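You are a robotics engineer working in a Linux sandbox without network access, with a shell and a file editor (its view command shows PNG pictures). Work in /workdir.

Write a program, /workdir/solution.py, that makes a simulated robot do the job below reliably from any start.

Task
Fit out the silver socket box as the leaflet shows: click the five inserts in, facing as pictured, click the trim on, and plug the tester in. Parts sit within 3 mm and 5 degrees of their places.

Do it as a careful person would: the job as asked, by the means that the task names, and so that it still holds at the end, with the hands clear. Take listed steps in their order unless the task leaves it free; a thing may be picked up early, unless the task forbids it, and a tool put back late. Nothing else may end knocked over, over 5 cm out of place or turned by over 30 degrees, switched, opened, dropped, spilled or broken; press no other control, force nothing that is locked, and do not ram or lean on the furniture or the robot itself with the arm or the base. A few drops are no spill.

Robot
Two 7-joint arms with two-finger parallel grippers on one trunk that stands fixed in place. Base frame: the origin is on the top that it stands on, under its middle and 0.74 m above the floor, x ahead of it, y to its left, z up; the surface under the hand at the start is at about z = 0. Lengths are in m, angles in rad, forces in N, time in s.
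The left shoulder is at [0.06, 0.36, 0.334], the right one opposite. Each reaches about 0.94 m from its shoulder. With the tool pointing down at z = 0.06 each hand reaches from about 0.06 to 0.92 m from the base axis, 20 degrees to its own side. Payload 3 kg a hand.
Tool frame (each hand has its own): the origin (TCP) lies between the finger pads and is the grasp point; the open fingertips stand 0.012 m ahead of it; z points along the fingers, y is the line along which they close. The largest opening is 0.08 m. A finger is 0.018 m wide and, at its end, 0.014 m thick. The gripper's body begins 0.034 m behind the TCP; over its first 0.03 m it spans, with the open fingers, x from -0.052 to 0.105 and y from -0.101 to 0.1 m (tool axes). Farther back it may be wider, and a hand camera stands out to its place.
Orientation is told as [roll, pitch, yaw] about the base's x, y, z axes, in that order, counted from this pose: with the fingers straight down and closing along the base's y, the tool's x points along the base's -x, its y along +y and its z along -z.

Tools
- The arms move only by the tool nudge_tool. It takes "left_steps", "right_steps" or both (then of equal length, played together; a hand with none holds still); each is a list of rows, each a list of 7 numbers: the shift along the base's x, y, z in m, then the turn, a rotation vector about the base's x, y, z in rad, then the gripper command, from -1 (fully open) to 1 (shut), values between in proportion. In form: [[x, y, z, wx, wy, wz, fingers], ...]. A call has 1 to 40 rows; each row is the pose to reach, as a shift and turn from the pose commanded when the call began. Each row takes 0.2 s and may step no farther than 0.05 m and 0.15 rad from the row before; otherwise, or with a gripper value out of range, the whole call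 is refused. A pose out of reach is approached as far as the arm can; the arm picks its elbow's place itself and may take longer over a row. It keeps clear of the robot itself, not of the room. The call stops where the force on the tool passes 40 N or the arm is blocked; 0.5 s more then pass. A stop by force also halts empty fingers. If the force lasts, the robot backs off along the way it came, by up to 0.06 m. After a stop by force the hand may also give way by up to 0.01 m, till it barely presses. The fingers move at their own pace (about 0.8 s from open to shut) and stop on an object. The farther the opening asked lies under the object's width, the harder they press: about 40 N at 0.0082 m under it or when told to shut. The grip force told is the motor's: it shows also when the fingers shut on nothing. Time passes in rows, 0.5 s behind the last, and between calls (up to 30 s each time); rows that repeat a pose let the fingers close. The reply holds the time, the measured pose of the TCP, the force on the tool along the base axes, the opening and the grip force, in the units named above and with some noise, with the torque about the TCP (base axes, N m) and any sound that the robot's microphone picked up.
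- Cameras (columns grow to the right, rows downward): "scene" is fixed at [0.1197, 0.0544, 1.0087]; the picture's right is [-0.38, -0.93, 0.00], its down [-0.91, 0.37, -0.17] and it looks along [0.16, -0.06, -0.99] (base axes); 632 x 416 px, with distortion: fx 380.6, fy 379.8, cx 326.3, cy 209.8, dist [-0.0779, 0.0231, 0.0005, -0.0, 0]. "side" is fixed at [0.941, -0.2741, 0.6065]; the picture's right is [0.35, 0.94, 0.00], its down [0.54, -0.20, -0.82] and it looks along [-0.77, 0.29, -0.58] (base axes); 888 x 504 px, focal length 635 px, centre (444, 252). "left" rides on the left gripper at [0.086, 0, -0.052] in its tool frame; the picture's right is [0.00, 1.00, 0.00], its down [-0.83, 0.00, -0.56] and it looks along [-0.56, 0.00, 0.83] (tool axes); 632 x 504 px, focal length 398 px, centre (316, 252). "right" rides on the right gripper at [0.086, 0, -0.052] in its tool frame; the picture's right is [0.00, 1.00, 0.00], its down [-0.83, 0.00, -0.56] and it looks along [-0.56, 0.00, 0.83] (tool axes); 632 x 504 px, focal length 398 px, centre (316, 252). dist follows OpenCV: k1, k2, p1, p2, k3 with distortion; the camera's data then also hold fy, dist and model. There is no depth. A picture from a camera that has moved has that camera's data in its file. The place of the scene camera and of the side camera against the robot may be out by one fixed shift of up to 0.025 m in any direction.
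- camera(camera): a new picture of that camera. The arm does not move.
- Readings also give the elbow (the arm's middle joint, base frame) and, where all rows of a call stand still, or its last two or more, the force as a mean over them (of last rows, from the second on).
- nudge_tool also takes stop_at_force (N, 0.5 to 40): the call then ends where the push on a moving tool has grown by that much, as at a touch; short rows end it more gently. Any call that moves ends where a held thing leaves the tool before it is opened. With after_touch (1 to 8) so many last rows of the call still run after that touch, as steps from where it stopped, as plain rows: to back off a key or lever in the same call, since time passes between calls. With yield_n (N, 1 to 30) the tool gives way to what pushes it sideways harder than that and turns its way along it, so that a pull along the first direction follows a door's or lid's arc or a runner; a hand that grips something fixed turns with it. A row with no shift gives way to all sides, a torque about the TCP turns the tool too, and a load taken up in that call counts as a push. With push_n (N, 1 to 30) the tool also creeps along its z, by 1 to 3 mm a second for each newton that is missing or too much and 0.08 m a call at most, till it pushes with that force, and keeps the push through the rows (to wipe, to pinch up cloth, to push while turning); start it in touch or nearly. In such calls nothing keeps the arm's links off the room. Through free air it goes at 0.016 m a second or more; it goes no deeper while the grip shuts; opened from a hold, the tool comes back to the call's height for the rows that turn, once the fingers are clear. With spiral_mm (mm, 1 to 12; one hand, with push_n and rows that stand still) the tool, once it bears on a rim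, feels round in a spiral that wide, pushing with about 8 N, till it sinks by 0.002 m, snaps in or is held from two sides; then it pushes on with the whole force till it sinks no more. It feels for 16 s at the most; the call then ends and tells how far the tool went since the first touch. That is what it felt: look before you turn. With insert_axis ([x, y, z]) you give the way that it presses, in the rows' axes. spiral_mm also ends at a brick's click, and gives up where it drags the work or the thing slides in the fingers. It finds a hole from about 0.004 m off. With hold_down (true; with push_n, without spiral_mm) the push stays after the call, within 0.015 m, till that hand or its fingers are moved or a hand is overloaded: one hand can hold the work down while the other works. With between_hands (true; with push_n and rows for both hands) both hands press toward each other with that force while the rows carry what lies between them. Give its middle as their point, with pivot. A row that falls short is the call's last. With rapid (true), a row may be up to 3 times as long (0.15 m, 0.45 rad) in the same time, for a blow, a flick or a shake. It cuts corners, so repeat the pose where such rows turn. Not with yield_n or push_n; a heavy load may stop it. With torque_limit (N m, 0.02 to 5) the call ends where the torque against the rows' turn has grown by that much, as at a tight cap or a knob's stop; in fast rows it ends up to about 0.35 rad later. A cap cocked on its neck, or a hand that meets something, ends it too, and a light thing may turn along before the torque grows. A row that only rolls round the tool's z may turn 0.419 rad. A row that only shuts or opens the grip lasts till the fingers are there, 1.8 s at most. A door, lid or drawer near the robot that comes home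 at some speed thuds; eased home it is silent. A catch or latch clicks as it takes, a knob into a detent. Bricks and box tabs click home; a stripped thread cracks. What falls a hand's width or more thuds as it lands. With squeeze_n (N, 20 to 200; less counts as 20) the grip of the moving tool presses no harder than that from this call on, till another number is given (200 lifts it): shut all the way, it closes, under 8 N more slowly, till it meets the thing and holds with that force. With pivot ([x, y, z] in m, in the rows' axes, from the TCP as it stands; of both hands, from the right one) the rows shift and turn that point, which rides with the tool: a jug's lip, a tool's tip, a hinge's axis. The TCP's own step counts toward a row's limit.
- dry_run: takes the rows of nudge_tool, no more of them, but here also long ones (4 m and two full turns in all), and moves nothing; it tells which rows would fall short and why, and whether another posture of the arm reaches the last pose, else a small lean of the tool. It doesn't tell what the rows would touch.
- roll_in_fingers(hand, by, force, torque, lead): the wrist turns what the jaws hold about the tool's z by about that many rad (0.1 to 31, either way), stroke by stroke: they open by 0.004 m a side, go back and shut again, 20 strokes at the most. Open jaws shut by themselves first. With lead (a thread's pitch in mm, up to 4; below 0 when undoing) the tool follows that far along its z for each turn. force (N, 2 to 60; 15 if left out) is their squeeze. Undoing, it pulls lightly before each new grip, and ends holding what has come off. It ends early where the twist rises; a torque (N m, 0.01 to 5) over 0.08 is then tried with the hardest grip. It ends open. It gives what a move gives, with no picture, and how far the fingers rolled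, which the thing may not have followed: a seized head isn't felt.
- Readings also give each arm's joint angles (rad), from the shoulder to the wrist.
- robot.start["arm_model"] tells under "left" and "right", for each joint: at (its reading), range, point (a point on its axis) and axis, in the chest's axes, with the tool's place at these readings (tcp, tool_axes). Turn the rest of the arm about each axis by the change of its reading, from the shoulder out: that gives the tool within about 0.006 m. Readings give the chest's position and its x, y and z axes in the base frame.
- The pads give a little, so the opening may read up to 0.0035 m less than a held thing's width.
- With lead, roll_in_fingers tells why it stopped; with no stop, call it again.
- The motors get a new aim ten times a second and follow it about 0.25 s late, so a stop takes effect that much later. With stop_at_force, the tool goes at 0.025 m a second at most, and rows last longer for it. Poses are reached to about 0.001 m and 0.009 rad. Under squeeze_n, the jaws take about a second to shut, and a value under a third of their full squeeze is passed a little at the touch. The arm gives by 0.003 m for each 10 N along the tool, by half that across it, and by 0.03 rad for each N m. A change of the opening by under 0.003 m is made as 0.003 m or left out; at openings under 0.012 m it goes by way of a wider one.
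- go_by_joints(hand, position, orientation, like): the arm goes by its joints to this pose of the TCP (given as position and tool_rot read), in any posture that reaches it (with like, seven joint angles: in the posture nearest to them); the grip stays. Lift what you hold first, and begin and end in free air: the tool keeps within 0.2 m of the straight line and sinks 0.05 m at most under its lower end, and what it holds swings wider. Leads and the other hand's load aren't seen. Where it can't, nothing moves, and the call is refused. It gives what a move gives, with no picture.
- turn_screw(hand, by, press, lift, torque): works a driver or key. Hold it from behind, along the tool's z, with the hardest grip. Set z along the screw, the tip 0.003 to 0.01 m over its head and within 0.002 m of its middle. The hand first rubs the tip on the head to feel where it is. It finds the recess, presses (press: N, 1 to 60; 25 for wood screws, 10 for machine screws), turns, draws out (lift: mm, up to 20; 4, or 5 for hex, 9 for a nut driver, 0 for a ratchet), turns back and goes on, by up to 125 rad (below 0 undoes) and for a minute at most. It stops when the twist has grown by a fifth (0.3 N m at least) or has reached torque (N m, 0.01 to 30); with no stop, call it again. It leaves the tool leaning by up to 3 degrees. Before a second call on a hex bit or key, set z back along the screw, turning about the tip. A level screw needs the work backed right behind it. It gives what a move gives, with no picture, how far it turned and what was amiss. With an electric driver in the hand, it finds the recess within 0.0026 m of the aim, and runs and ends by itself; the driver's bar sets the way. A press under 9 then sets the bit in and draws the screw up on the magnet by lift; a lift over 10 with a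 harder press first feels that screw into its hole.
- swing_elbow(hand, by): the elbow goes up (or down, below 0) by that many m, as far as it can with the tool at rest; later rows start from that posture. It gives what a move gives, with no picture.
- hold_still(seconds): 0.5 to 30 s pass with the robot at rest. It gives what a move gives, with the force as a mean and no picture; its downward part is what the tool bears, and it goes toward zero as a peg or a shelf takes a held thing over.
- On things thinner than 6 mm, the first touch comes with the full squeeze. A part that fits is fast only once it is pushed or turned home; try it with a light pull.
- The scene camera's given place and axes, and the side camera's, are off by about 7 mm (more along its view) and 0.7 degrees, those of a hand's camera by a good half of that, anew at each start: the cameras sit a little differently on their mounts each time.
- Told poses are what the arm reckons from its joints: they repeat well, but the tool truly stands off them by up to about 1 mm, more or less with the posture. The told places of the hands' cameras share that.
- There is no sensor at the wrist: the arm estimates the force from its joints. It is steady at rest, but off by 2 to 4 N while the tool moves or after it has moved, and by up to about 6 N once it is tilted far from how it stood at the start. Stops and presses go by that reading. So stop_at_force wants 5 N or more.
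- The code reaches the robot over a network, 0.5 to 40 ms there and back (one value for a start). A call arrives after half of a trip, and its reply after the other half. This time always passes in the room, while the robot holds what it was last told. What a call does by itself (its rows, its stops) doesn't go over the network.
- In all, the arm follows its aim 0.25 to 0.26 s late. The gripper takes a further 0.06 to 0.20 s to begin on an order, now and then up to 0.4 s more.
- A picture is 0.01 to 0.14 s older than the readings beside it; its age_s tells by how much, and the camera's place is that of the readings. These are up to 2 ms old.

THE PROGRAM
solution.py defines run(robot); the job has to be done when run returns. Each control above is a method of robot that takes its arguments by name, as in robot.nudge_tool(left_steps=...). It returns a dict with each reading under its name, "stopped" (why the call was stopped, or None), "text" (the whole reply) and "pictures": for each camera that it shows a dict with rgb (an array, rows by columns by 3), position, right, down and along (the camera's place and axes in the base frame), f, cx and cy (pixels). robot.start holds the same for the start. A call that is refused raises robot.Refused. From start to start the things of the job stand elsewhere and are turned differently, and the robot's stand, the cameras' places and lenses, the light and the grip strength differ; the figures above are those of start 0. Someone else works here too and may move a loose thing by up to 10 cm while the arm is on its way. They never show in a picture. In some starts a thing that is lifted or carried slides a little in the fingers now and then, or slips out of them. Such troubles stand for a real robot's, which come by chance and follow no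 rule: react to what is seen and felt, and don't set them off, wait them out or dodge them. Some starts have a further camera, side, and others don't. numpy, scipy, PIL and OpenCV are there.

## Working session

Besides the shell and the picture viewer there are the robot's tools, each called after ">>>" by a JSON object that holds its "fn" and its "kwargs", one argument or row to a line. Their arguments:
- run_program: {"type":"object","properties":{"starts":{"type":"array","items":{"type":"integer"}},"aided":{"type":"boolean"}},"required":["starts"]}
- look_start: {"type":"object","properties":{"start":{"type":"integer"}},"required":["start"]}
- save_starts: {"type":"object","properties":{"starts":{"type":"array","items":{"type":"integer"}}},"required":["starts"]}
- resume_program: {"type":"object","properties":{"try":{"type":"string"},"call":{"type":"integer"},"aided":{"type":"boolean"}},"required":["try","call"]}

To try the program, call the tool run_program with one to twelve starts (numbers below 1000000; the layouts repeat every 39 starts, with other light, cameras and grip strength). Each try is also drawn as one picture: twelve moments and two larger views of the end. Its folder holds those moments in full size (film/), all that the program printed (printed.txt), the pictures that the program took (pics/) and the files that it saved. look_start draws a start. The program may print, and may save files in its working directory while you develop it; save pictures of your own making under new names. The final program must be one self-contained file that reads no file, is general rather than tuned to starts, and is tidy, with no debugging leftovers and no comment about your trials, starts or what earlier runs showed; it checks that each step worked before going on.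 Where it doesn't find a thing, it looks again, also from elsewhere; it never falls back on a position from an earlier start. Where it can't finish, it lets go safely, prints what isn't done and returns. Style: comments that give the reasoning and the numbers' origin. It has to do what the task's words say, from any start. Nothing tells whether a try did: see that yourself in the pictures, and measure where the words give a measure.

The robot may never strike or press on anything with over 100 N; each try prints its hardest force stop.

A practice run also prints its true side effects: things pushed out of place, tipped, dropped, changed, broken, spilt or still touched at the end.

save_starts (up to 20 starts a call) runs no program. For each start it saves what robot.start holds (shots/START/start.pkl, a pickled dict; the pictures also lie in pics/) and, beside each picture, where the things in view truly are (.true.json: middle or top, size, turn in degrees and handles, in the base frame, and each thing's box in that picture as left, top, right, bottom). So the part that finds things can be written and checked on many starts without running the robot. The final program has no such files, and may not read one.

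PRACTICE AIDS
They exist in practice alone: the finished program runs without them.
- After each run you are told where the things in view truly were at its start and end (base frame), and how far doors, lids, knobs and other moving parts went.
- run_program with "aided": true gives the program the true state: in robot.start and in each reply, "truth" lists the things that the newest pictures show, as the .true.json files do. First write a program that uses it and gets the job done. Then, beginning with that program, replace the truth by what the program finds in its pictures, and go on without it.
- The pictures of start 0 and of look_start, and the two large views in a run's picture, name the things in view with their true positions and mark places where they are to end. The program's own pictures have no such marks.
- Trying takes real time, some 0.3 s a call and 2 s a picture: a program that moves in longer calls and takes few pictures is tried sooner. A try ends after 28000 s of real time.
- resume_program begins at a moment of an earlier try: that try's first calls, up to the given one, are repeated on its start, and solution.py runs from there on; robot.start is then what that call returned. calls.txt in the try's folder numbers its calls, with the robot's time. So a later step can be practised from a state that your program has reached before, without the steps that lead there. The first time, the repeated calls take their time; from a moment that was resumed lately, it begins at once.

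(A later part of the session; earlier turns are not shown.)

>>> {"fn": "run_program", "kwargs": {
  "starts": [117,118,119,120,121,122,123,124,125,126,127,128]
}}

```text
start 117: the program ran to its end; ended at 386 s after 188 calls; force stops 9, the hardest at 63 N; side effects: none; picture: runs/040_start117/film.png
truly, at the start (base frame, m): red breaker insert middle [0.469, -0.241, 0.019], turned 168.0 degrees; white socket insert middle [0.182, -0.081, 0.019], turned -116.0 degrees; black socket insert middle [0.294, -0.332, 0.019], turned 103.0 degrees; blue charger insert middle [0.397, 0.262, 0.019], turned -123.0 degrees; green network insert middle [0.236, 0.214, 0.019], turned -163.0 degrees; black trim frame middle [0.399, -0.055, 0.016], turned -93.0 degrees; yellow socket tester middle [0.187, 0.076, 0.018], turned 76.0 degrees; socket box leaflet middle [0.631, 0.033, 0.133], turned -104.0 degrees; tester stand middle [0.245, -0.245, 0.013], turned -90.0 degrees; trim rest middle [0.399, -0.055, 0.006], turned -93.0 degrees
truly, at the end (base frame, m): red breaker insert middle [0.3, 0.079, 0.031], turned -90.0 degrees; white socket insert middle [0.3, 0.027, 0.032], turned -90.0 degrees; black socket insert middle [0.294, -0.332, 0.019], turned 103.0 degrees; blue charger insert middle [0.397, 0.262, 0.019], turned -123.0 degrees; green network insert middle [0.236, 0.214, 0.019], turned -163.0 degrees; black trim frame middle [0.399, -0.055, 0.016], turned -93.0 degrees; yellow socket tester middle [0.187, 0.076, 0.018], turned 76.0 degrees
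white insert: things do not lie as they did
white insert: things do not lie as they did
white insert: it has not clicked in
white insert: the fingers did not get round it
white insert: the fingers did not get round it
white insert: the fingers did not get round it
white insert: the fingers did not get round it
white insert: the fingers did not get round it
white insert: the fingers did not get round it
white insert: it has not clicked in
white insert: the fingers did not get round it
Stopped: the white insert could not be fitted.
Not fitted: white insert, black insert, blue insert, green insert, trim, tester

start 118: the program ran to its end; ended at 535 s after 269 calls; force stops 0; side effects: none; picture: runs/040_start118/film.png
truly, at the start (base frame, m): red breaker insert middle [0.217, 0.018, 0.019], turned -131.0 degrees; white socket insert middle [0.494, 0.037, 0.019], turned 27.0 degrees; black socket insert middle [0.131, -0.037, 0.019], turned 167.0 degrees; blue charger insert middle [0.397, 0.332, 0.019], turned 81.0 degrees; green network insert middle [0.216, 0.254, 0.019], turned -141.0 degrees; black trim frame middle [0.398, 0.101, 0.016], turned -98.0 degrees; yellow socket tester middle [0.421, -0.231, 0.018], turned 12.0 degrees; socket box leaflet middle [0.654, 0.149, 0.133], turned -89.0 degrees
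truly, at the end (base frame, m): red breaker insert middle [0.3, 0.179, 0.031], turned -90.0 degrees; white socket insert middle [0.3, 0.127, 0.031], turned 90.0 degrees; black socket insert middle [0.3, 0.075, 0.031], turned 90.0 degrees; blue charger insert middle [0.3, 0.023, 0.031], turned -90.0 degrees; green network insert middle [0.3, -0.029, 0.031], turned -90.0 degrees; black trim frame middle [0.3, 0.075, 0.046], turned -90.0 degrees; yellow socket tester middle [0.3, 0.127, 0.059], turned -90.0 degrees
All parts are fitted.

start 119: the program did not end by itself; ended at 46 s after 30 calls; force stops 0; side effects: none; picture: runs/040_start119/film.png
truly, at the start (base frame, m): red breaker insert middle [0.306, -0.323, 0.019], turned 23.0 degrees; white socket insert middle [0.408, 0.28, 0.019], turned 74.0 degrees; black socket insert middle [0.111, -0.002, 0.019], turned -132.0 degrees; blue charger insert middle [0.194, 0.009, 0.019], turned -4.0 degrees; green network insert middle [0.226, 0.243, 0.019], turned -17.0 degrees; black trim frame middle [0.379, -0.007, 0.016], turned -89.0 degrees; yellow socket tester middle [0.322, -0.198, 0.018], turned -122.0 degrees; socket box leaflet middle [0.601, -0.079, 0.133], turned -95.0 degrees; trim rest middle [0.379, -0.007, 0.006], turned -89.0 degrees; tester stand middle [0.195, -0.195, 0.013], turned -90.0 degrees
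truly, at the end (base frame, m): red breaker insert middle [0.306, -0.323, 0.019], turned 23.0 degrees; white socket insert middle [0.408, 0.28, 0.019], turned 74.0 degrees; black socket insert middle [0.111, -0.002, 0.019], turned -132.0 degrees; blue charger insert middle [0.194, 0.009, 0.019], turned -4.0 degrees; green network insert middle [0.226, 0.243, 0.019], turned -17.0 degrees; black trim frame middle [0.379, -0.007, 0.016], turned -89.0 degrees; yellow socket tester middle [0.322, -0.198, 0.018], turned -122.0 degrees; trim rest middle [0.379, -0.007, 0.006], turned -89.0 degrees; tester stand middle [0.195, -0.195, 0.013], turned -90.0 degrees; socket box leaflet middle [0.601, -0.079, 0.133], turned -95.0 degrees

start 120: the program ran to its end; ended at 535 s after 269 calls; force stops 0; side effects: none; picture: runs/040_start120/film.png
truly, at the start (base frame, m): red breaker insert middle [0.167, -0.181, 0.019], turned -122.0 degrees; white socket insert middle [0.275, 0.291, 0.019], turned -7.0 degrees; black socket insert middle [0.044, -0.188, 0.019], turned -103.0 degrees; blue charger insert middle [0.199, 0.037, 0.019], turned -119.0 degrees; green network insert middle [0.472, 0.181, 0.019], turned 120.0 degrees; black trim frame middle [0.389, 0.026, 0.016], turned -88.0 degrees; yellow socket tester middle [0.491, -0.031, 0.018], turned -38.0 degrees; socket box leaflet middle [0.65, 0.047, 0.133], turned -87.0 degrees; trim rest middle [0.389, 0.026, 0.006], turned -88.0 degrees
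truly, at the end (base frame, m): red breaker insert middle [0.3, 0.079, 0.031], turned -90.0 degrees; white socket insert middle [0.3, 0.027, 0.031], turned -90.0 degrees; black socket insert middle [0.3, -0.025, 0.031], turned -90.0 degrees; blue charger insert middle [0.3, -0.077, 0.031], turned -90.0 degrees; green network insert middle [0.3, -0.129, 0.031], turned -90.0 degrees; black trim frame middle [0.3, -0.025, 0.046], turned -90.0 degrees; yellow socket tester middle [0.3, 0.027, 0.059], turned -90.0 degrees
black insert: it cannot be made out between the fingers
All parts are fitted.

start 121: the program ran to its end; ended at 556 s after 269 calls; force stops 1, the hardest at 41 N; side effects: none; picture: runs/040_start121/film.png
truly, at the start (base frame, m): red breaker insert middle [0.135, 0.1, 0.019], turned -150.0 degrees; white socket insert middle [0.143, 0.195, 0.019], turned 170.0 degrees; black socket insert middle [0.256, -0.27, 0.019], turned -165.0 degrees; blue charger insert middle [0.419, 0.32, 0.019], turned 44.0 degrees; green network insert middle [0.217, 0.052, 0.019], turned -154.0 degrees; black trim frame middle [0.425, 0.025, 0.016], turned -81.0 degrees; yellow socket tester middle [0.156, -0.139, 0.018], turned -24.0 degrees; socket box leaflet middle [0.595, 0.21, 0.133], turned -90.0 degrees; trim rest middle [0.425, 0.025, 0.006], turned -81.0 degrees
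truly, at the end (base frame, m): red breaker insert middle [0.3, 0.229, 0.031], turned -90.0 degrees; white socket insert middle [0.3, 0.177, 0.031], turned 90.0 degrees; black socket insert middle [0.3, 0.125, 0.031], turned 90.0 degrees; blue charger insert middle [0.3, 0.073, 0.031], turned -90.0 degrees; green network insert middle [0.3, 0.021, 0.031], turned -90.0 degrees; black trim frame middle [0.3, 0.125, 0.046], turned -90.0 degrees; yellow socket tester middle [0.3, 0.177, 0.059], turned -90.0 degrees; socket box leaflet middle [0.595, 0.21, 0.133], turned -90.0 degrees
All parts are fitted.

start 122: the program ran to its end; ended at 623 s after 305 calls; force stops 0; side effects: none; picture: runs/040_start122/film.png
truly, at the start (base frame, m): red breaker insert middle [0.237, -0.129, 0.019], turned 43.0 degrees; white socket insert middle [0.191, 0.378, 0.019], turned -178.0 degrees; black socket insert middle [0.458, 0.078, 0.019], turned 6.0 degrees; blue charger insert middle [0.361, 0.341, 0.019], turned 105.0 degrees; green network insert middle [0.294, 0.418, 0.019], turned 98.0 degrees; black trim frame middle [0.35, 0.087, 0.016], turned -97.0 degrees; yellow socket tester middle [0.101, 0.011, 0.018], turned -46.0 degrees; socket box leaflet middle [0.614, 0.273, 0.133], turned -88.0 degrees; keypad lock leaflet middle [0.9, -0.025, 0.133], turned 90.0 degrees; trim rest middle [0.35, 0.087, 0.006], turned -97.0 degrees
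truly, at the end (base frame, m): red breaker insert middle [0.25, 0.279, 0.031], turned -90.0 degrees; white socket insert middle [0.25, 0.227, 0.031], turned 90.0 degrees; black socket insert middle [0.25, 0.175, 0.031], turned 90.0 degrees; blue charger insert middle [0.25, 0.123, 0.031], turned -90.0 degrees; green network insert middle [0.25, 0.071, 0.031], turned -90.0 degrees; black trim frame middle [0.25, 0.175, 0.046], turned -90.0 degrees; yellow socket tester middle [0.25, 0.227, 0.059], turned -90.0 degrees; socket box leaflet middle [0.614, 0.273, 0.133], turned -88.0 degrees
red insert: no way to carry it
green insert: it left the fingers
All parts are fitted.

start 123: the program ran to its end; ended at 572 s after 289 calls; force stops 0; side effects: none; picture: runs/040_start123/film.png
truly, at the start (base frame, m): red breaker insert middle [0.255, -0.256, 0.019], turned -156.0 degrees; white socket insert middle [0.221, 0.242, 0.019], turned 159.0 degrees; black socket insert middle [0.102, -0.009, 0.019], turned -176.0 degrees; blue charger insert middle [0.116, 0.085, 0.019], turned 111.0 degrees; green network insert middle [0.432, 0.338, 0.019], turned 85.0 degrees; black trim frame middle [0.434, -0.04, 0.016], turned -92.0 degrees; yellow socket tester middle [0.138, -0.176, 0.018], turned -103.0 degrees; socket box leaflet middle [0.606, -0.004, 0.133], turned -96.0 degrees; keypad lock leaflet middle [0.95, -0.225, 0.133], turned 90.0 degrees; trim rest middle [0.434, -0.04, 0.006], turned -92.0 degrees
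truly, at the end (base frame, m): red breaker insert middle [0.3, 0.079, 0.031], turned -90.0 degrees; white socket insert middle [0.3, 0.027, 0.031], turned 90.0 degrees; black socket insert middle [0.3, -0.025, 0.031], turned -90.0 degrees; blue charger insert middle [0.3, -0.077, 0.031], turned -90.0 degrees; green network insert middle [0.3, -0.129, 0.031], turned -90.0 degrees; black trim frame middle [0.3, -0.025, 0.046], turned -90.0 degrees; yellow socket tester middle [0.3, 0.027, 0.059], turned -90.0 degrees
red insert: the fingers did not get round it
All parts are fitted.

start 124: the program did not end by itself; ended at 43 s after 30 calls; force stops 0; side effects: none; picture: runs/040_start124/film.png
truly, at the start (base frame, m): red breaker insert middle [0.373, -0.25, 0.019], turned -125.0 degrees; white socket insert middle [0.336, 0.351, 0.019], turned -59.0 degrees; black socket insert middle [0.155, -0.048, 0.019], turned -95.0 degrees; blue charger insert middle [0.25, 0.269, 0.019], turned -8.0 degrees; green network insert middle [0.224, 0.048, 0.019], turned 40.0 degrees; black trim frame middle [0.391, 0.009, 0.016], turned -96.0 degrees; yellow socket tester middle [0.21, -0.252, 0.018], turned 87.0 degrees; socket box leaflet middle [0.605, 0.075, 0.133], turned -80.0 degrees; trim rest middle [0.391, 0.009, 0.006], turned -96.0 degrees; tester stand middle [0.245, -0.145, 0.013], turned -90.0 degrees
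truly, at the end (base frame, m): red breaker insert middle [0.373, -0.25, 0.019], turned -125.0 degrees; white socket insert middle [0.336, 0.351, 0.019], turned -59.0 degrees; black socket insert middle [0.155, -0.048, 0.019], turned -95.0 degrees; blue charger insert middle [0.25, 0.269, 0.019], turned -8.0 degrees; green network insert middle [0.224, 0.048, 0.019], turned 40.0 degrees; black trim frame middle [0.391, 0.009, 0.016], turned -96.0 degrees; yellow socket tester middle [0.21, -0.252, 0.018], turned 87.0 degrees; trim rest middle [0.391, 0.009, 0.006], turned -96.0 degrees; tester stand middle [0.245, -0.145, 0.013], turned -90.0 degrees; socket box leaflet middle [0.605, 0.075, 0.133], turned -80.0 degrees

start 125: the program ran to its end; ended at 553 s after 284 calls; force stops 0; side effects: none; picture: runs/040_start125/film.png
truly, at the start (base frame, m): red breaker insert middle [0.193, 0.01, 0.019], turned -163.0 degrees; white socket insert middle [0.196, -0.145, 0.019], turned -1.0 degrees; black socket insert middle [0.393, -0.176, 0.019], turned 87.0 degrees; blue charger insert middle [0.262, 0.259, 0.019], turned -112.0 degrees; green network insert middle [0.083, 0.218, 0.019], turned 70.0 degrees; black trim frame middle [0.396, 0.068, 0.016], turned -85.0 degrees; yellow socket tester middle [0.09, -0.108, 0.018], turned 39.0 degrees; socket box leaflet middle [0.639, -0.001, 0.133], turned -98.0 degrees; trim rest middle [0.396, 0.068, 0.006], turned -85.0 degrees; tester stand middle [0.245, -0.245, 0.013], turned -90.0 degrees
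truly, at the end (base frame, m): red breaker insert middle [0.3, 0.079, 0.031], turned -90.0 degrees; white socket insert middle [0.3, 0.027, 0.031], turned -90.0 degrees; black socket insert middle [0.3, -0.025, 0.031], turned 90.0 degrees; blue charger insert middle [0.3, -0.077, 0.031], turned -90.0 degrees; green network insert middle [0.3, -0.129, 0.031], turned -90.0 degrees; black trim frame middle [0.3, -0.025, 0.046], turned -90.0 degrees; yellow socket tester middle [0.3, 0.027, 0.059], turned -90.0 degrees
black insert: it left the fingers
All parts are fitted.

start 126: the program ran to its end; ended at 558 s after 282 calls; force stops 0; side effects: none; picture: runs/040_start126/film.png
truly, at the start (base frame, m): red breaker insert middle [0.217, -0.275, 0.019], turned -102.0 degrees; white socket insert middle [0.206, -0.002, 0.019], turned -125.0 degrees; black socket insert middle [0.196, -0.117, 0.019], turned -116.0 degrees; blue charger insert middle [0.432, 0.249, 0.019], turned -95.0 degrees; green network insert middle [0.216, 0.275, 0.019], turned -29.0 degrees; black trim frame middle [0.409, 0.053, 0.016], turned -92.0 degrees; yellow socket tester middle [0.041, -0.181, 0.018], turned -113.0 degrees; socket box leaflet middle [0.583, -0.07, 0.133], turned -96.0 degrees; trim rest middle [0.409, 0.053, 0.006], turned -92.0 degrees; tester stand middle [0.245, -0.195, 0.013], turned -90.0 degrees
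truly, at the end (base frame, m): red breaker insert middle [0.3, 0.129, 0.031], turned -90.0 degrees; white socket insert middle [0.3, 0.077, 0.031], turned -90.0 degrees; black socket insert middle [0.3, 0.025, 0.031], turned -90.0 degrees; blue charger insert middle [0.3, -0.027, 0.031], turned -90.0 degrees; green network insert middle [0.3, -0.079, 0.031], turned -90.0 degrees; black trim frame middle [0.3, 0.025, 0.046], turned -90.0 degrees; yellow socket tester middle [0.3, 0.077, 0.059], turned -90.0 degrees
All parts are fitted.

start 127: the program ran to its end; ended at 583 s after 284 calls; force stops 0; side effects: none; picture: runs/040_start127/film.png
truly, at the start (base frame, m): red breaker insert middle [0.419, -0.475, 0.019], turned 47.0 degrees; white socket insert middle [0.161, 0.052, 0.019], turned 106.0 degrees; black socket insert middle [0.177, -0.199, 0.019], turned -68.0 degrees; blue charger insert middle [0.461, 0.201, 0.019], turned 131.0 degrees; green network insert middle [0.207, 0.241, 0.019], turned 15.0 degrees; black trim frame middle [0.422, -0.014, 0.016], turned -104.0 degrees; yellow socket tester middle [0.356, -0.352, 0.018], turned -161.0 degrees; socket box leaflet middle [0.64, -0.178, 0.133], turned -95.0 degrees; tester stand middle [0.245, -0.345, 0.013], turned -90.0 degrees; trim rest middle [0.422, -0.014, 0.006], turned -104.0 degrees
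truly, at the end (base frame, m): red breaker insert middle [0.3, -0.021, 0.031], turned -90.0 degrees; white socket insert middle [0.3, -0.073, 0.031], turned 90.0 degrees; black socket insert middle [0.3, -0.125, 0.031], turned -90.0 degrees; blue charger insert middle [0.3, -0.177, 0.031], turned -90.0 degrees; green network insert middle [0.3, -0.229, 0.031], turned -90.0 degrees; black trim frame middle [0.3, -0.125, 0.046], turned -90.0 degrees; yellow socket tester middle [0.3, -0.073, 0.059], turned -90.0 degrees; tester stand middle [0.245, -0.345, 0.013], turned -90.0 degrees
black insert: things do not lie as they did
black insert: things do not lie as they did
All parts are fitted.

start 128: the program did not end by itself; ended at 45 s after 30 calls; force stops 0; side effects: none; picture: runs/040_start128/film.png
truly, at the start (base frame, m): red breaker insert middle [0.126, -0.089, 0.019], turned -93.0 degrees; white socket insert middle [0.523, 0.285, 0.019], turned -107.0 degrees; black socket insert middle [0.428, -0.231, 0.019], turned 175.0 degrees; blue charger insert middle [0.211, 0.124, 0.019], turned -102.0 degrees; green network insert middle [0.199, 0.252, 0.019], turned -172.0 degrees; black trim frame middle [0.39, 0.05, 0.016], turned -79.0 degrees; yellow socket tester middle [0.294, -0.209, 0.02], turned -177.0 degrees; socket box leaflet middle [0.621, 0.002, 0.133], turned -96.0 degrees; trim rest middle [0.39, 0.05, 0.006], turned -79.0 degrees; keypad lock leaflet middle [0.95, -0.225, 0.133], turned 90.0 degrees
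truly, at the end (base frame, m): red breaker insert middle [0.126, -0.089, 0.019], turned -93.0 degrees; white socket insert middle [0.523, 0.285, 0.019], turned -107.0 degrees; black socket insert middle [0.428, -0.231, 0.019], turned 175.0 degrees; blue charger insert middle [0.211, 0.124, 0.019], turned -102.0 degrees; green network insert middle [0.199, 0.252, 0.019], turned -172.0 degrees; black trim frame middle [0.39, 0.05, 0.016], turned -79.0 degrees; yellow socket tester middle [0.294, -0.209, 0.02], turned -177.0 degrees; trim rest middle [0.39, 0.05, 0.006], turned -79.0 degrees; tester stand middle [0.245, -0.245, 0.013], turned -90.0 degrees; socket box leaflet middle [0.621, 0.002, 0.133], turned -96.0 degrees
```

```bash
cd /workdir/runs; for s in 119 124 128; do ls 040_start$s; cat 040_start$s/printed.txt; tail -n 4 040_start$s/log.txt | cut -c1-200; tail -n 2 040_start$s/calls.txt | cut -c1-200; done; free -m; nproc; df -h /workdir /tmp | cat; dmesg 2>/dev/null | tail -5; cat /sys/fs/cgroup/memory.max /sys/fs/cgroup/memory.events /sys/fs/cgroup/memory.peak 2>/dev/null
```

```text
calls.txt
film
film.png
log.txt
pics
printed.txt
solution.py
find white insert 0.08 [349.  129.8  19.   -0.   -0.  104.8] (1.2s)
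find white insert 0.11 [ 349.  -165.3   19.     0.    -0.    52.6] (1.1s)
find blue insert 0.76 [193.2  10.   19.    0.   -0.   -4.4] (0.8s)
find blue insert 0.00 None (0.4s)
29 45.6 s go_by_joints
30 45.6 s camera
calls.txt
film
film.png
log.txt
pics
printed.txt
solution.py
refit trim 0.94 [391.2   7.3  16.    0.    0.   83.8] d[ 0.  -0.  -0.2  0.   0.   0. ] (0.3s)
refit trim 0.82 [392.   15.   16.   -0.    0.   83.8] d[  9.5  -9.2 -38.   -0.    0.   -0. ] (0.3s)
find trim 0.94 [391.2   7.3  16.    0.    0.   83.8] (3.9s)
refit trim 0.94 [393.7   9.3  16.2  -0.   -0.1  83.7] d[-0.  -0.   0.1 -0.   0.  -0. ] (0.3s)
29 42.9 s go_by_joints
30 42.9 s camera
calls.txt
film
film.png
log.txt
pics
printed.txt
solution.py
find blue insert 0.89 [ 213.3  124.5   19.     0.     0.  -101.7] (0.8s)
find blue insert 0.00 None (0.4s)
find green insert 0.91 [ 199.3  252.5   19.     0.     0.  -172.4] (0.9s)
find green insert 0.00 None (0.4s)
29 44.7 s go_by_joints
30 44.7 s camera
               total        used        free      shared  buff/cache   available
Mem:            3984         363        3479          13         366        3621
Swap:              0           0           0
2
Filesystem      Size  Used Avail Use% Mounted on
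/dev/vda        252G  5.0G   77G   7% /
/dev/vda        252G  5.0G   77G   7% /
```

```bash
cd /workdir/runs; sed -n '/===== white/,$p' 040_start117/log.txt | cut -c1-210 | head -150
```

```text
===== white insert
next_move white insert left take [188.4 -77.3  38.8 180.    0.   64.1] goal [301.   28.2  31.    0.    0.  -90.3] slack 0.018000000000000002 open 0.061 (0.9s)
  #62 t140 go_by r [ 370.  -360.2  438.4] [ 0.2 -0.1  0. ] F [-1.3  1.5  0.2] gap 79.9   dq 0.01
  #63 t142 go_by l [188.6 -77.3 114.2] [   0.1    0.  -115.9] F [0.6 2.3 0. ] gap 79.9   dq 0.00
  #64 camera left
refit white insert 0.20 [ 188.5  -78.1   19.     0.    -0.  -117.1] d[ 0.1 -0.9  0.2 -0.   0.  -1.1] (0.2s)
find white insert 0.66 [ 182.2  -83.1   17.6    0.1    0.2 -117.9] (1.6s)
refit white insert 0.63 [180.4 -85.9  13.    0.    0.2  64. ] d[ 0.  0.  0. -0.  0.  0.] (0.1s)
TROUBLE things do not lie as they did
next_move white insert left take [ 182.1  -83.1   37.6 -179.9    0.  -117.9] goal [301.   28.2  31.    0.    0.  -90.3] slack 0.018000000000000002 open 0.061 (0.9s)
  #65 t149 go_by l [221.6 -23.7 229.8] [   0.2   -0.1 -115.9] F [-0.2  1.7 -1.6] gap 79.9   dq 0.01
  #66 t152 go_by l [182.  -83.7 113.1] [ 0.  -0.1 61.9] F [-0.4  2.7 -0.6] gap 79.9   dq 0.01
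  #67 camera left
refit tester 0.78 [197.6  70.5  17.8  90.   -0.   74.9] d[-5.  -4.2  0.1  0.  -0.  -0.3] (0.1s)
refit white insert 0.61 [ 185.   -77.5   12.5   -0.     0.2 -116.4] d[ 2.9  5.6 -5.1  0.   0.1  1.5] (0.2s)
refit white insert 0.61 [185.  -77.5  12.5   0.   -0.2  63.6] d[-0. -0.  0. -0. -0. -0.] (0.1s)
TROUBLE things do not lie as they did
next_move white insert left take [ 185.3  -76.8   32.4  180.   -15.  -116.4] goal [301.   28.2  31.    0.    0.  -90.3] slack 0.018000000000000002 open 0.061 (0.9s)
  #68 t157 go_by l [194.1 -58.9 104.7] [ 0.  14.8 63.8] F [-0.7  0.9  0.3] gap 79.9   dq 0.01
  #69 camera left
refit tester 0.66 [197.4  69.7  17.8  90.   -0.   75.9] d[-0.2 -0.8  0.  -0.   0.   1. ] (0.1s)
refit white insert 0.62 [ 183.8  -79.4   11.5   -0.     0.2 -116.1] d[-1.2 -1.9 -1.  -0.   0.   0.3] (0.2s)
refit white insert 0.62 [ 183.8  -79.4   11.5   -0.     0.2 -116.1] d[-0.  0. -0.  0.  0. -0.] (0.2s)
  #70 t161 nudge l [194.  -59.2 104.7] [ 0.  14.7 63.7] F [-0.8  0.9  0.5] gap 61.1   
  #71 t163 nudge l [188.3 -71.   65.2] [ 0.  15.2 63.7] F [-0.3  1.5 -0.7] gap 61.1   
  #72 t166 nudge l [183.6 -78.3  31.3] [ 0.  15.1 63.7] F [-0.2  0.6  0.4] gap 61.1   
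  #73 camera left
find_held white insert 0.85 d[ 0.8 -0.9  0.2 -0.  -0.  -0. ] (0.4s)
  #74 t168 nudge l [183.6 -78.4  31.4] [ 0.  15.1 63.7] F [-0.3  0.6  0.6] gap 44.9   
  #75 t176 nudge l [299.6  29.8 106.8] [ 0.  15.5 89.7] F [-0.7  1.5 -2.2] gap 44.9   
  #76 camera left
find_held white insert 0.92 d[ 0.   0.6 -0.3 -0.  -0.8  0. ] (0.1s)
box_in [-0.4  1.2 -0.3 -0.   0.  -0. ] (0.0s)
  #77 t178 nudge l [301.2  31.   83.3] [ 0.  15.5 89.7] F [ 0.4  0.  -2.1] gap 44.9   
  #78 camera left
find_held white insert 0.92 d[-0. -0.  0. -0. -0.  0.] (0.1s)
box_in [-0.7  1.  -2.1 -0.   0.  -0.1] (0.0s)
  #79 t179 nudge l [300.1  31.6  81.3] [ 0.3 16.2 89.8] F [-0.1  0.2 -1. ] gap 44.9   
  #80 t180 nudge l [300.4  30.6  81.2] [-0.2 15.9 89.6] F [-0.8  0.3 -1.4] gap 44.9   
  #81 t180 nudge l [300.3  30.6  81.1] [-0.2 16.  89.6] F [-0.8  0.3 -1.5] gap 44.9   
  #82 t181 nudge l [299.9  31.8  81.2] [ 0.1 16.6 89.2] F [-0.4  0.8 -1. ] gap 44.9   
  #83 t182 nudge l [300.1  30.7  81.7] [ 0.3 16.2 89.8] F [ 0.1  0.4 -0.7] gap 44.9   
  #84 t182 nudge l [299.9  31.4  81.5] [-0.2 15.9 89.6] F [ 0.2 -0.1 -0.6] gap 44.9   
  #85 t183 nudge l [300.   31.3  81.6] [-0.2 16.  89.7] F [ 0.2 -0.1 -0.8] gap 44.9   
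  #86 t188 nudge l [300.   30.4  56.7] [-0.2 15.9 89.7] F [ 1.2  0.3 -0.7] gap 44.9   
  #87 t189 nudge l [300.   30.4  56.7] [-0.2 15.9 89.7] F [ 0.9  0.5 -0.4] gap 53.1   
  #88 t192 nudge l [299.5  47.  114.1] [-0.2 15.9 89.7] F [-1.3  0.8 -0.8] gap 53.1   
  #89 t193 go_by l [300.7  28.4 122.1] [ 0.  -0.1 89.8] F [ 0.5 -0.2 -0.6] gap 53.1   dq 0.04
  #90 t195 nudge l [300.6  28.4 122. ] [ 0.   0.  89.7] F [ 0.8 -0.2 -0.5] gap 79.9   
  #91 camera left
box_in [-0.3  1.2 -3.4 -0.4  0.   0.2] (0.0s)
refit white insert 0.95 [301.   29.4  29.9   0.    0.1 -90.8] d[ 0.1  1.2 -1.1  0.1 -0.  -0.5] (0.1s)
refit white insert 0.54 [299.6  35.1  31.4  -5.2  13.9 -90.9] d[-1.4  7.  -5.7 13.9  5.   0.1] (0.1s)
find_seated white insert 0.95 [301.   28.4  31.1  -0.   -0.  -90.3] d[ 0.   0.3  0.1 -0.   0.  -0. ] (0.3s)
  #92 t197 nudge l [300.6  28.4 122. ] [ 0.   0.  89.7] F [ 0.7 -0.3 -0.5] gap 53.1   
  #93 t199 nudge l [300.4  29.2  88.5] [-0.1  0.4 89.7] F [ 0.3  0.9 -0.2] gap 53.1   
  #94 t202 nudge l [300.9  29.7  54.6] [ 0.   0.3 90.2] F [-0.8  0.3  1.1] gap 53.1   
  #95 t203 nudge l [300.6  30.   54.5] [-0.1  0.3 90.2] F [-1.8  1.9  5.6] gap 44.2 stopped in row 1 (left hand): the force on the tool passed its limit at 63 N (the readings are from after the stop); the comma
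  #96 t203 nudge l [300.6  30.1  54.5] [ 0.   0.2 90.1] F [-1.   0.9  1.4] gap 44.2 stopped in row 1 (left hand): the force on the tool passed its limit at 40 N (the readings are from after the stop); the comma
  #97 t207 nudge l [300.6  29.7  55. ] [ 0.   0.1 90.2] F [-1.6  1.3  0.7] gap 44.2 stopped in row 17 (left hand): the force on the tool changed by as much as was asked; the commanded pose now lies on the row's
  #98 t208 nudge l [300.6  29.7  54.8] [ 0.   0.2 90.2] F [-1.5  1.9  0.1] gap 44.2   
  #99 t209 nudge l [300.7  29.7  54.4] [ 0.   0.2 90.1] F [-2.8  4.2  5.2] gap 44.2   
  #100 t209 nudge l [300.8  29.8  55.4] [ 0.1  0.2 90.2] F [-1.3  2.5  0.5] gap 44.2   
  #101 t212 nudge l [300.5  29.8  61.8] [ 0.   0.2 90.2] F [-0.6  3.1 -0.5] gap 44.2   
  #102 t214 nudge l [300.6  30.   55.4] [ 0.   0.2 90.1] F [ 0.   1.9 -0.5] gap 44.2   
TROUBLE it has not clicked in
  #103 t215 nudge l [300.6  30.   55.4] [ 0.   0.2 90.1] F [ 0.   1.9 -0.1] gap 53.1   
  #104 t218 nudge l [300.7  30.4 115.1] [ 0.1  0.2 90.2] F [-1.   2.5 -1. ] gap 53.1   
  #105 t221 go_by l [301.   -3.8 250.2] [ 0.2 14.3 89.8] F [-0.2  1.6 -1.8] gap 53.1   dq 0.02
  #106 t222 nudge l [301.   -3.8 250.1] [ 0.2 14.3 89.8] F [-0.3  1.5 -1.7] gap 79.9   
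  #107 camera left
find white insert 0.13 [ 440.4 -112.1   19.     0.1   -0.   -91.1] (1.4s)
refit white insert 0.97 [301.   31.2  26.    0.    0.  -90. ] d[ 0.   3.  -5.   0.  -0.   0.3] (0.1s)
refit white insert 0.09 [299.6 -21.1  27.3  -0.   -0.  179.7] d[ -1.    2.8  -3.7  -0.    0.  -89.9] (0.1s)
refit white insert 0.19 [298.4 -79.2  42.3  -0.   -0.  179.8] d[ -2.   -3.3  11.3  -0.    0.  -89.9] (0.1s)
refit white insert 0.00 [ 299.3 -131.8   19.     0.    -0.    90.8] d[  -0.8   -4.   -12.    -0.     0.  -178.9] (0.1s)
find_seated white insert 0.87 [300.9  28.4  32.4   0.   -0.  -90.3] d[-0.1  0.2  1.4 -0.  -0.   0. ] (0.6s)
  #108 t226 go_by l [301.3  27.9 116.6] [ 0.1  0.3 89.7] F [-0.4  0.8  0.1] gap 79.9   dq 0.04
  #109 camera left
box_in [-0.5  2.3 -4.4 -0.4  0.   0.1] (0.0s)
refit white insert 0.95 [301.3  28.3  30.9   0.    0.1 -90.2] d[ 0.3  0.2 -0.1  0.1 -0.   0.1] (0.1s)
refit white insert 0.95 [301.3  28.3  30.9   0.    0.1 -90.2] d[ 0.4 -0.  -1.5  0.1 -0.   0.1] (0.1s)
find_seated white insert 0.96 [301.2  28.3  30.9  -0.    0.  -90.3] d[ 0.3  0.1 -0.1  0.   0.   0. ] (0.3s)
  #110 t228 nudge l [301.2  27.9 116.6] [ 0.1  0.3 89.7] F [-0.4  0.7  0. ] gap 53.1   
  #111 t230 nudge l [299.8  30.7  88.4] [ 0.1  0.3 89.6] F [ 0.4  0.2 -0.7] gap 53.1   
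  #112 t233 nudge l [301.   31.3  54.6] [-0.1  0.1 90.1] F [-0.5  1.6 -0.4] gap 53.1 stopped in row 12 (left hand): the force on the tool passed its limit at 54 N (the readings are from after the stop); the com
TROUBLE the fingers did not get round it
  #113 t236 nudge l [301.   31.2 114. ] [-0.2  0.1 90.1] F [-1.2  0.5 -1.3] gap 53.1   
  #114 t239 go_by l [301.3  -4.2 250. ] [-0.2 14.1 90. ] F [-1.2  0.5 -2.3] gap 53.1   dq 0.01
  #115 t240 nudge l [301.5  -4.1 250.1] [ 0.3 14.3 90.1] F [-1.   1.2 -2. ] gap 79.9   
  #116 camera left
find white insert 0.12 [ 441.6 -111.    19.    -0.     0.   170.1] (1.6s)
refit white insert 0.97 [300.8  31.2  26.2   0.    0.  -90.1] d[-0.1  3.  -4.8  0.  -0.   0.2] (0.1s)
refit white insert 0.00 [300.4 -21.7  19.    0.    0.   90.9] d[  -0.2    2.1  -12.    -0.    -0.  -178.8] (0.1s)
refit white insert 0.10 [301.  -76.2  27.7   0.    0.  -83.9] d[ 0.6 -0.4 -3.3  0.  -0.   6.4] (0.1s)
refit white insert 0.00 [ 298.7 -131.6   19.     0.    -0.   -97.6] d[ -1.4  -3.7 -12.   -0.   -0.   -7.3] (0.1s)
find_seated white insert 0.88 [300.9  28.4  32.8   0.   -0.  -90.3] d[-0.1  0.2  1.8 -0.  -0.   0. ] (0.6s)
  #117 t244 go_by l [301.1  28.4 117.7] [-0.2  0.1 89.9] F [-2.   1.2 -2.1] gap 79.9   dq 0.04
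  #118 camera left
box_in [-0.4  2.3 -4.6 -0.4  0.   0.1] (0.0s)
refit white insert 0.94 [301.3  28.4  30.8   0.    0.1 -90.2] d[ 0.4  0.3 -0.2  0.1 -0.   0.2] (0.1s)
refit white insert 0.94 [301.3  28.4  30.8   0.    0.1 -90.2] d[ 0.4  0.1 -2.   0.1 -0.   0.2] (0.1s)
find_seated white insert 0.95 [301.3  28.3  30.8  -0.    0.  -90.3] d[ 0.3  0.2 -0.2  0.   0.   0. ] (0.3s)
  #119 t246 nudge l [301.1  28.3 117.7] [-0.2  0.1 89.9] F [-2.1  1.2 -2. ] gap 53.1   
  #120 t248 nudge l [300.2  31.   87.3] [ 0.2  0.2 89.5] F [-1.   0.1 -0.3] gap 53.1   
  #121 t252 nudge l [301.3  30.1  54.5] [ 0.   0.5 89.9] F [-1.6  1.8 -0.5] gap 53.1 stopped in row 12 (left hand): the force on the tool changed by as much as was asked; the commanded pose now lies on the row'
TROUBLE the fingers did not get round it
  #122 t254 nudge l [300.9  30.6 114.6] [ 0.   0.5 89.9] F [-1.1 -0.1 -1.7] gap 53.1   
  #123 t257 go_by l [301.3  -3.5 250.2] [-0.1 14.3 90. ] F [-1.2  0.9 -3.2] gap 53.1   dq 0.01
  #124 t259 nudge l [301.3  -3.6 250.2] [-0.1 14.3 90. ] F [-1.2  0.8 -3.1] gap 79.9   
  #125 camera left
find white insert 0.06 [190.8 214.7  19.   -0.   -0.   22.8] (1.5s)
refit white insert 0.97 [300.8  31.4  26.    0.    0.  -90. ] d[-0.2  3.2 -5.   0.  -0.   0.3] (0.1s)
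refit white insert 0.07 [297.2 -21.3  29.4  10.  -10.5  91. ] d[  -3.5    2.6   -1.6  -15.5   16.1 -176.3] (0.1s)
refit white insert 0.13 [298.4 -76.2  29.9   0.   -0.  171.4] d[ -2.   -0.3  -1.1  -0.    0.  -98.3] (0.1s)
refit white insert 0.06 [ 301.1 -129.7   31.1    0.    -0.   -92.5] d[ 1.  -1.8  0.1 -0.  -0.  -2.2] (0.1s)
find_seated white insert 0.86 [300.9  28.3  32.9   0.   -0.  -90.3] d[-0.1  0.2  1.9 -0.  -0.   0. ] (0.5s)
  #126 t263 go_by l [301.   27.8 117.7] [ 0.3  0.  89.5] F [-2.   1.1  0. ] gap 79.9   dq 0.03
  #127 camera left
box_in [-0.3  2.2 -4.5 -0.4  0.   0.1] (0.0s)
refit white insert 0.96 [301.3  28.3  30.9   0.    0.1 -90.2] d[ 0.4  0.2 -0.1  0.1 -0.   0.2] (0.1s)
refit white insert 0.96 [301.3  28.3  30.9   0.    0.1 -90.2] d[ 0.4  0.  -2.   0.1 -0.   0.1] (0.1s)
find_seated white insert 0.97 [301.3  28.3  30.9  -0.    0.  -90.3] d[ 0.3  0.1 -0.1  0.   0.   0. ] (0.3s)
  #128 t265 nudge l [300.8  27.8 117.6] [-0.2 -0.2 89.5] F [-2.   1.1 -0.2] gap 53.1   
  #129 t267 nudge l [300.5  30.9  87.4] [ 0.   0.4 89.9] F [-1.6  1.9 -0.6] gap 53.1   
  #130 t270 nudge l [300.9  30.9  54.2] [ 0.   0.3 89.8] F [-0.3  1.8 -0.4] gap 53.1 stopped in row 12 (left hand): the force on the tool changed by as much as was asked; the commanded pose now lies on the row'
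TROUBLE the fingers did not get round it
  #131 t273 nudge l [300.7  30.4 114.1] [ 0.   0.4 89.8] F [-0.9  1.8 -1.9] gap 53.1   
  #132 t276 go_by l [300.9  -3.3 250.5] [-0.1 14.4 89.8] F [-1.7  1.4 -2. ] gap 53.1   dq 0.01
  #133 t277 nudge l [300.9  -3.3 250.4] [-0.1 14.4 89.8] F [-1.5  1.4 -2. ] gap 79.9   
  #134 camera left
find white insert 0.13 [ 442.7 -113.3   19.     0.    -0.    77.2] (1.5s)
refit white insert 0.97 [301.1  31.2  26.1   0.    0.  -90.1] d[ 0.1  3.  -4.9  0.  -0.   0.2] (0.1s)
refit white insert 0.19 [300.5 -22.8  30.1   4.7   3.  179. ] d[ -0.1   1.   -0.9  -1.4  -6.  -90.8] (0.2s)
refit white insert 0.14 [300.1 -80.2  26.8  -2.3  12.6  88.7] d[ -0.2  -4.4  -4.2  -3.3  19.7 178.2] (0.1s)
refit white insert 0.10 [ 299.  -124.8   30.7    0.    10.1  -89. ] d[-1.1  3.  -0.3 10.1  0.   1.3] (0.1s)
find_seated white insert 0.89 [300.9  28.4  32.7   0.   -0.  -90.3] d[-0.   0.2  1.7 -0.  -0.  -0. ] (0.6s)
  #135 t281 go_by l [301.3  28.2 117.4] [ 0.3 -0.1 89.5] F [-1.7  1.6 -1.2] gap 79.9   dq 0.04
  #136 camera left
box_in [-0.4  2.4 -4.5 -0.4  0.   0.1] (0.0s)
refit white insert 0.95 [301.3  28.6  30.6   0.    0.1 -90.2] d[ 0.3  0.4 -0.4  0.1 -0.   0.2] (0.1s)
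refit white insert 0.95 [301.3  28.6  30.6   0.    0.1 -90.2] d[ 0.4  0.2 -2.1  0.1 -0.   0.2] (0.1s)
find_seated white insert 0.97 [301.2  28.4  30.8  -0.    0.  -90.3] d[ 0.3  0.2 -0.2  0.   0.   0. ] (0.3s)
  #137 t283 nudge l [301.2  28.1 117.4] [ 0.3  0.  89.5] F [-1.8  1.5 -1.1] gap 53.1   
  #138 t285 nudge l [300.4  31.4  87.4] [-0.3  0.5 90. ] F [-1.1  1.2 -0.1] gap 53.1   
  #139 t288 nudge l [300.5  30.4  54.6] [-0.2  0.4 89.9] F [-2.   0.8  0.1] gap 53.1 stopped in row 12 (left hand): the force on the tool passed its limit at 40 N (the readings are from after the stop); the com
TROUBLE the fingers did not get round it
  #140 t291 nudge l [300.5  30.2 114.8] [-0.3  0.5 89.9] F [-0.5  0.3 -0.5] gap 53.1   
  #141 t293 go_by l [301.1  -3.1 249.9] [-0.1 14.  89.9] F [-1.  -0.4 -1.1] gap 53.1   dq 0.01
  #142 t295 nudge l [301.5  -4.1 250. ] [-0.1 14.  89.9] F [-0.7  0.  -0.8] gap 79.9   
```

```bash
cd /workdir/dev; cat lib.py; cat show.py; cd ../runs; for d in 03[0-9]_* 040_*; do grep -H calibrate $d/log.txt 2>/dev/null; done | awk '{print $2,$3,$1}' | sort -k2 -n | head -20
```

```text
from common import *
import glob as _g
exec(compile(''.join(open(f).read() for f in sorted(_g.glob('/workdir/dev/parts/*.py'))),'/workdir/dev/all.py','exec'))
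open('/workdir/dev/all.py','w').write(''.join(open(f).read() for f in sorted(_g.glob('/workdir/dev/parts/*.py'))))
CAM=pose_at(CAMERA_AT,turn(turn_vector(np.array([[0,1,0],[-.8268,0,-.5625],CAMERA_ALONG]).T)))
def mkview(f,cam,gap=.08):
    p=loadpic(f);told=pose_at(p['position'],turn(turn_vector(np.array([p['right'],p['down'],p['along']]).T)))
    v=View(p,cam,gap,np.zeros((0,4)));v.raw=p['rgb'];v.file=f;return v
TN={'red insert':'red breaker insert','white insert':'white socket insert','black insert':'black socket insert','blue insert':'blue charger insert','green insert':'green network insert','tester':'yellow socket tester','trim':'black trim frame','stand':'tester stand'}
def tpose(T,n):
    t=T.get(TN[n])
    if not t: return None
    R=turn(t['yaw']*DEG*Z)
    if n=='tester': R=R@turn(t['tilt']*DEG*X); return pose_at(t['centre']+R[:,2]*.01,R)
    return pose_at(t['centre'],R)
def err(n,a,b):
    o=min([offset(b@pose_at(axes=turn(k*np.pi*Z)),a) for k in range(1+SHAPES[n].twofold)],key=lambda o:np.linalg.norm(o[3:]))
    return np.round(np.r_[o[:3]*1000,o[3:]/DEG],1)
def draw(v,items,k=2,crop=None,others=()):
    im=cv2.resize(np.clip(v.rgb[:,:,::-1]*150,0,255).astype(np.uint8),None,fx=k,fy=k,interpolation=cv2.INTER_CUBIC)
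    for n,p in items:
        m=match(v,SHAPES[n],p,others,3)
        for uv,mi,tr in zip(v.project(m.edges['point']),m.miss,m.trust):
            cv2.circle(im,tuple(((uv+.5)*k-.5).round().astype(int).tolist()),1,(0,255,0) if tr>.5 and abs(mi)<1 else (0,255,255) if tr>.5 else (255,0,255),-1)
    if crop is not None:
        c=((v.project(items[0][1][:3,3])+.5)*k);im=cv2.getRectSubPix(im,(crop,crop),tuple(c.tolist()))
    return im[::-1,::-1]
def runviews(run):
    d=sorted(glob.glob(f'/workdir/runs/{run}')+[]or glob.glob(f'/workdir/runs/{run}*'))[0];L=pickle.load(open(d+'/views.pkl','rb'))
    fs=[f for f in sorted(glob.glob(d+'/pics/*.png'),key=lambda f:int(f.split('/')[-1].split('_')[0])) if '/000_' not in f]
    return {l[0]:(f,l) for f,l in zip(fs[-len(L):],L)}
def getview(RV,n,s=0):
    f,(k,h,tool,gap,mount,grey,poses,leaf,rest,fitted,q)=RV[n];c=Camera(inverse(tool)@told_pose(loadpic(f)));c.mount=mount;c.grey=grey
    S=start(s);arms={h:Arm(S['arm_model'][h],pose_at(S['chest position'])) for h in HANDS}
    v=View(loadpic(f),c,gap,np.vstack([np.c_[a.centres(q[k]),a.spheres[:,3]] for k,a in arms.items()]));v.hand=h;v.q=q;v.fitted=fitted;v.file=f;v.gap=gap
    b=Bench([a.shoulder for a in arms.values()]);b.poses=dict(poses);b.leaflet=leaf;b.rest=rest;v.bench=b;v.arms=arms
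    return v
def pp(T): return None if T is None else np.round(np.r_[T[:3,3]*1000,Rotation.from_matrix(T[:3,:3]).as_euler('xyz')/DEG],1)
# show.py run n n n ... : raw views with the bench map overlaid
from lib import *
RV=runviews(sys.argv[1]);ims=[]
for a in sys.argv[2:]:
    if '_' in a: RV=runviews(a);continue
    v=getview(RV,int(a));ims.append(draw(v,[(n,p) for n,p in v.bench.poses.items()],k=1))
w=3 if len(ims)>4 else 2
while len(ims)%w: ims.append(ims[0]*0)
cv2.imwrite('../v/a.png',np.vstack([np.hstack(ims[k:k+w]) for k in range(0,len(ims),w)]))
4 0.55 040_start117/log.txt:calibrate
4 0.74 036_start3/log.txt:calibrate
4 0.78 036_start13/log.txt:calibrate
4 0.79 032_start13/log.txt:calibrate
4 0.79 035_start8/log.txt:calibrate
4 0.80 032_start24/log.txt:calibrate
4 0.80 035_start16/log.txt:calibrate
2 0.81 032_start5/log.txt:calibrate
4 0.81 032_start13/log.txt:calibrate
4 0.81 035_start15/log.txt:calibrate
4 0.81 035_start18/log.txt:calibrate
4 0.81 036_start14/log.txt:calibrate
4 0.81 036_start20/log.txt:calibrate
4 0.81 037_start24/log.txt:calibrate
4 0.82 035_start25/log.txt:calibrate
4 0.82 036_start17/log.txt:calibrate
4 0.82 036_start19/log.txt:calibrate
4 0.82 037_start22/log.txt:calibrate
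4 0.82 037_start40/log.txt:calibrate
4 0.83 032_start12/log.txt:calibrate
```

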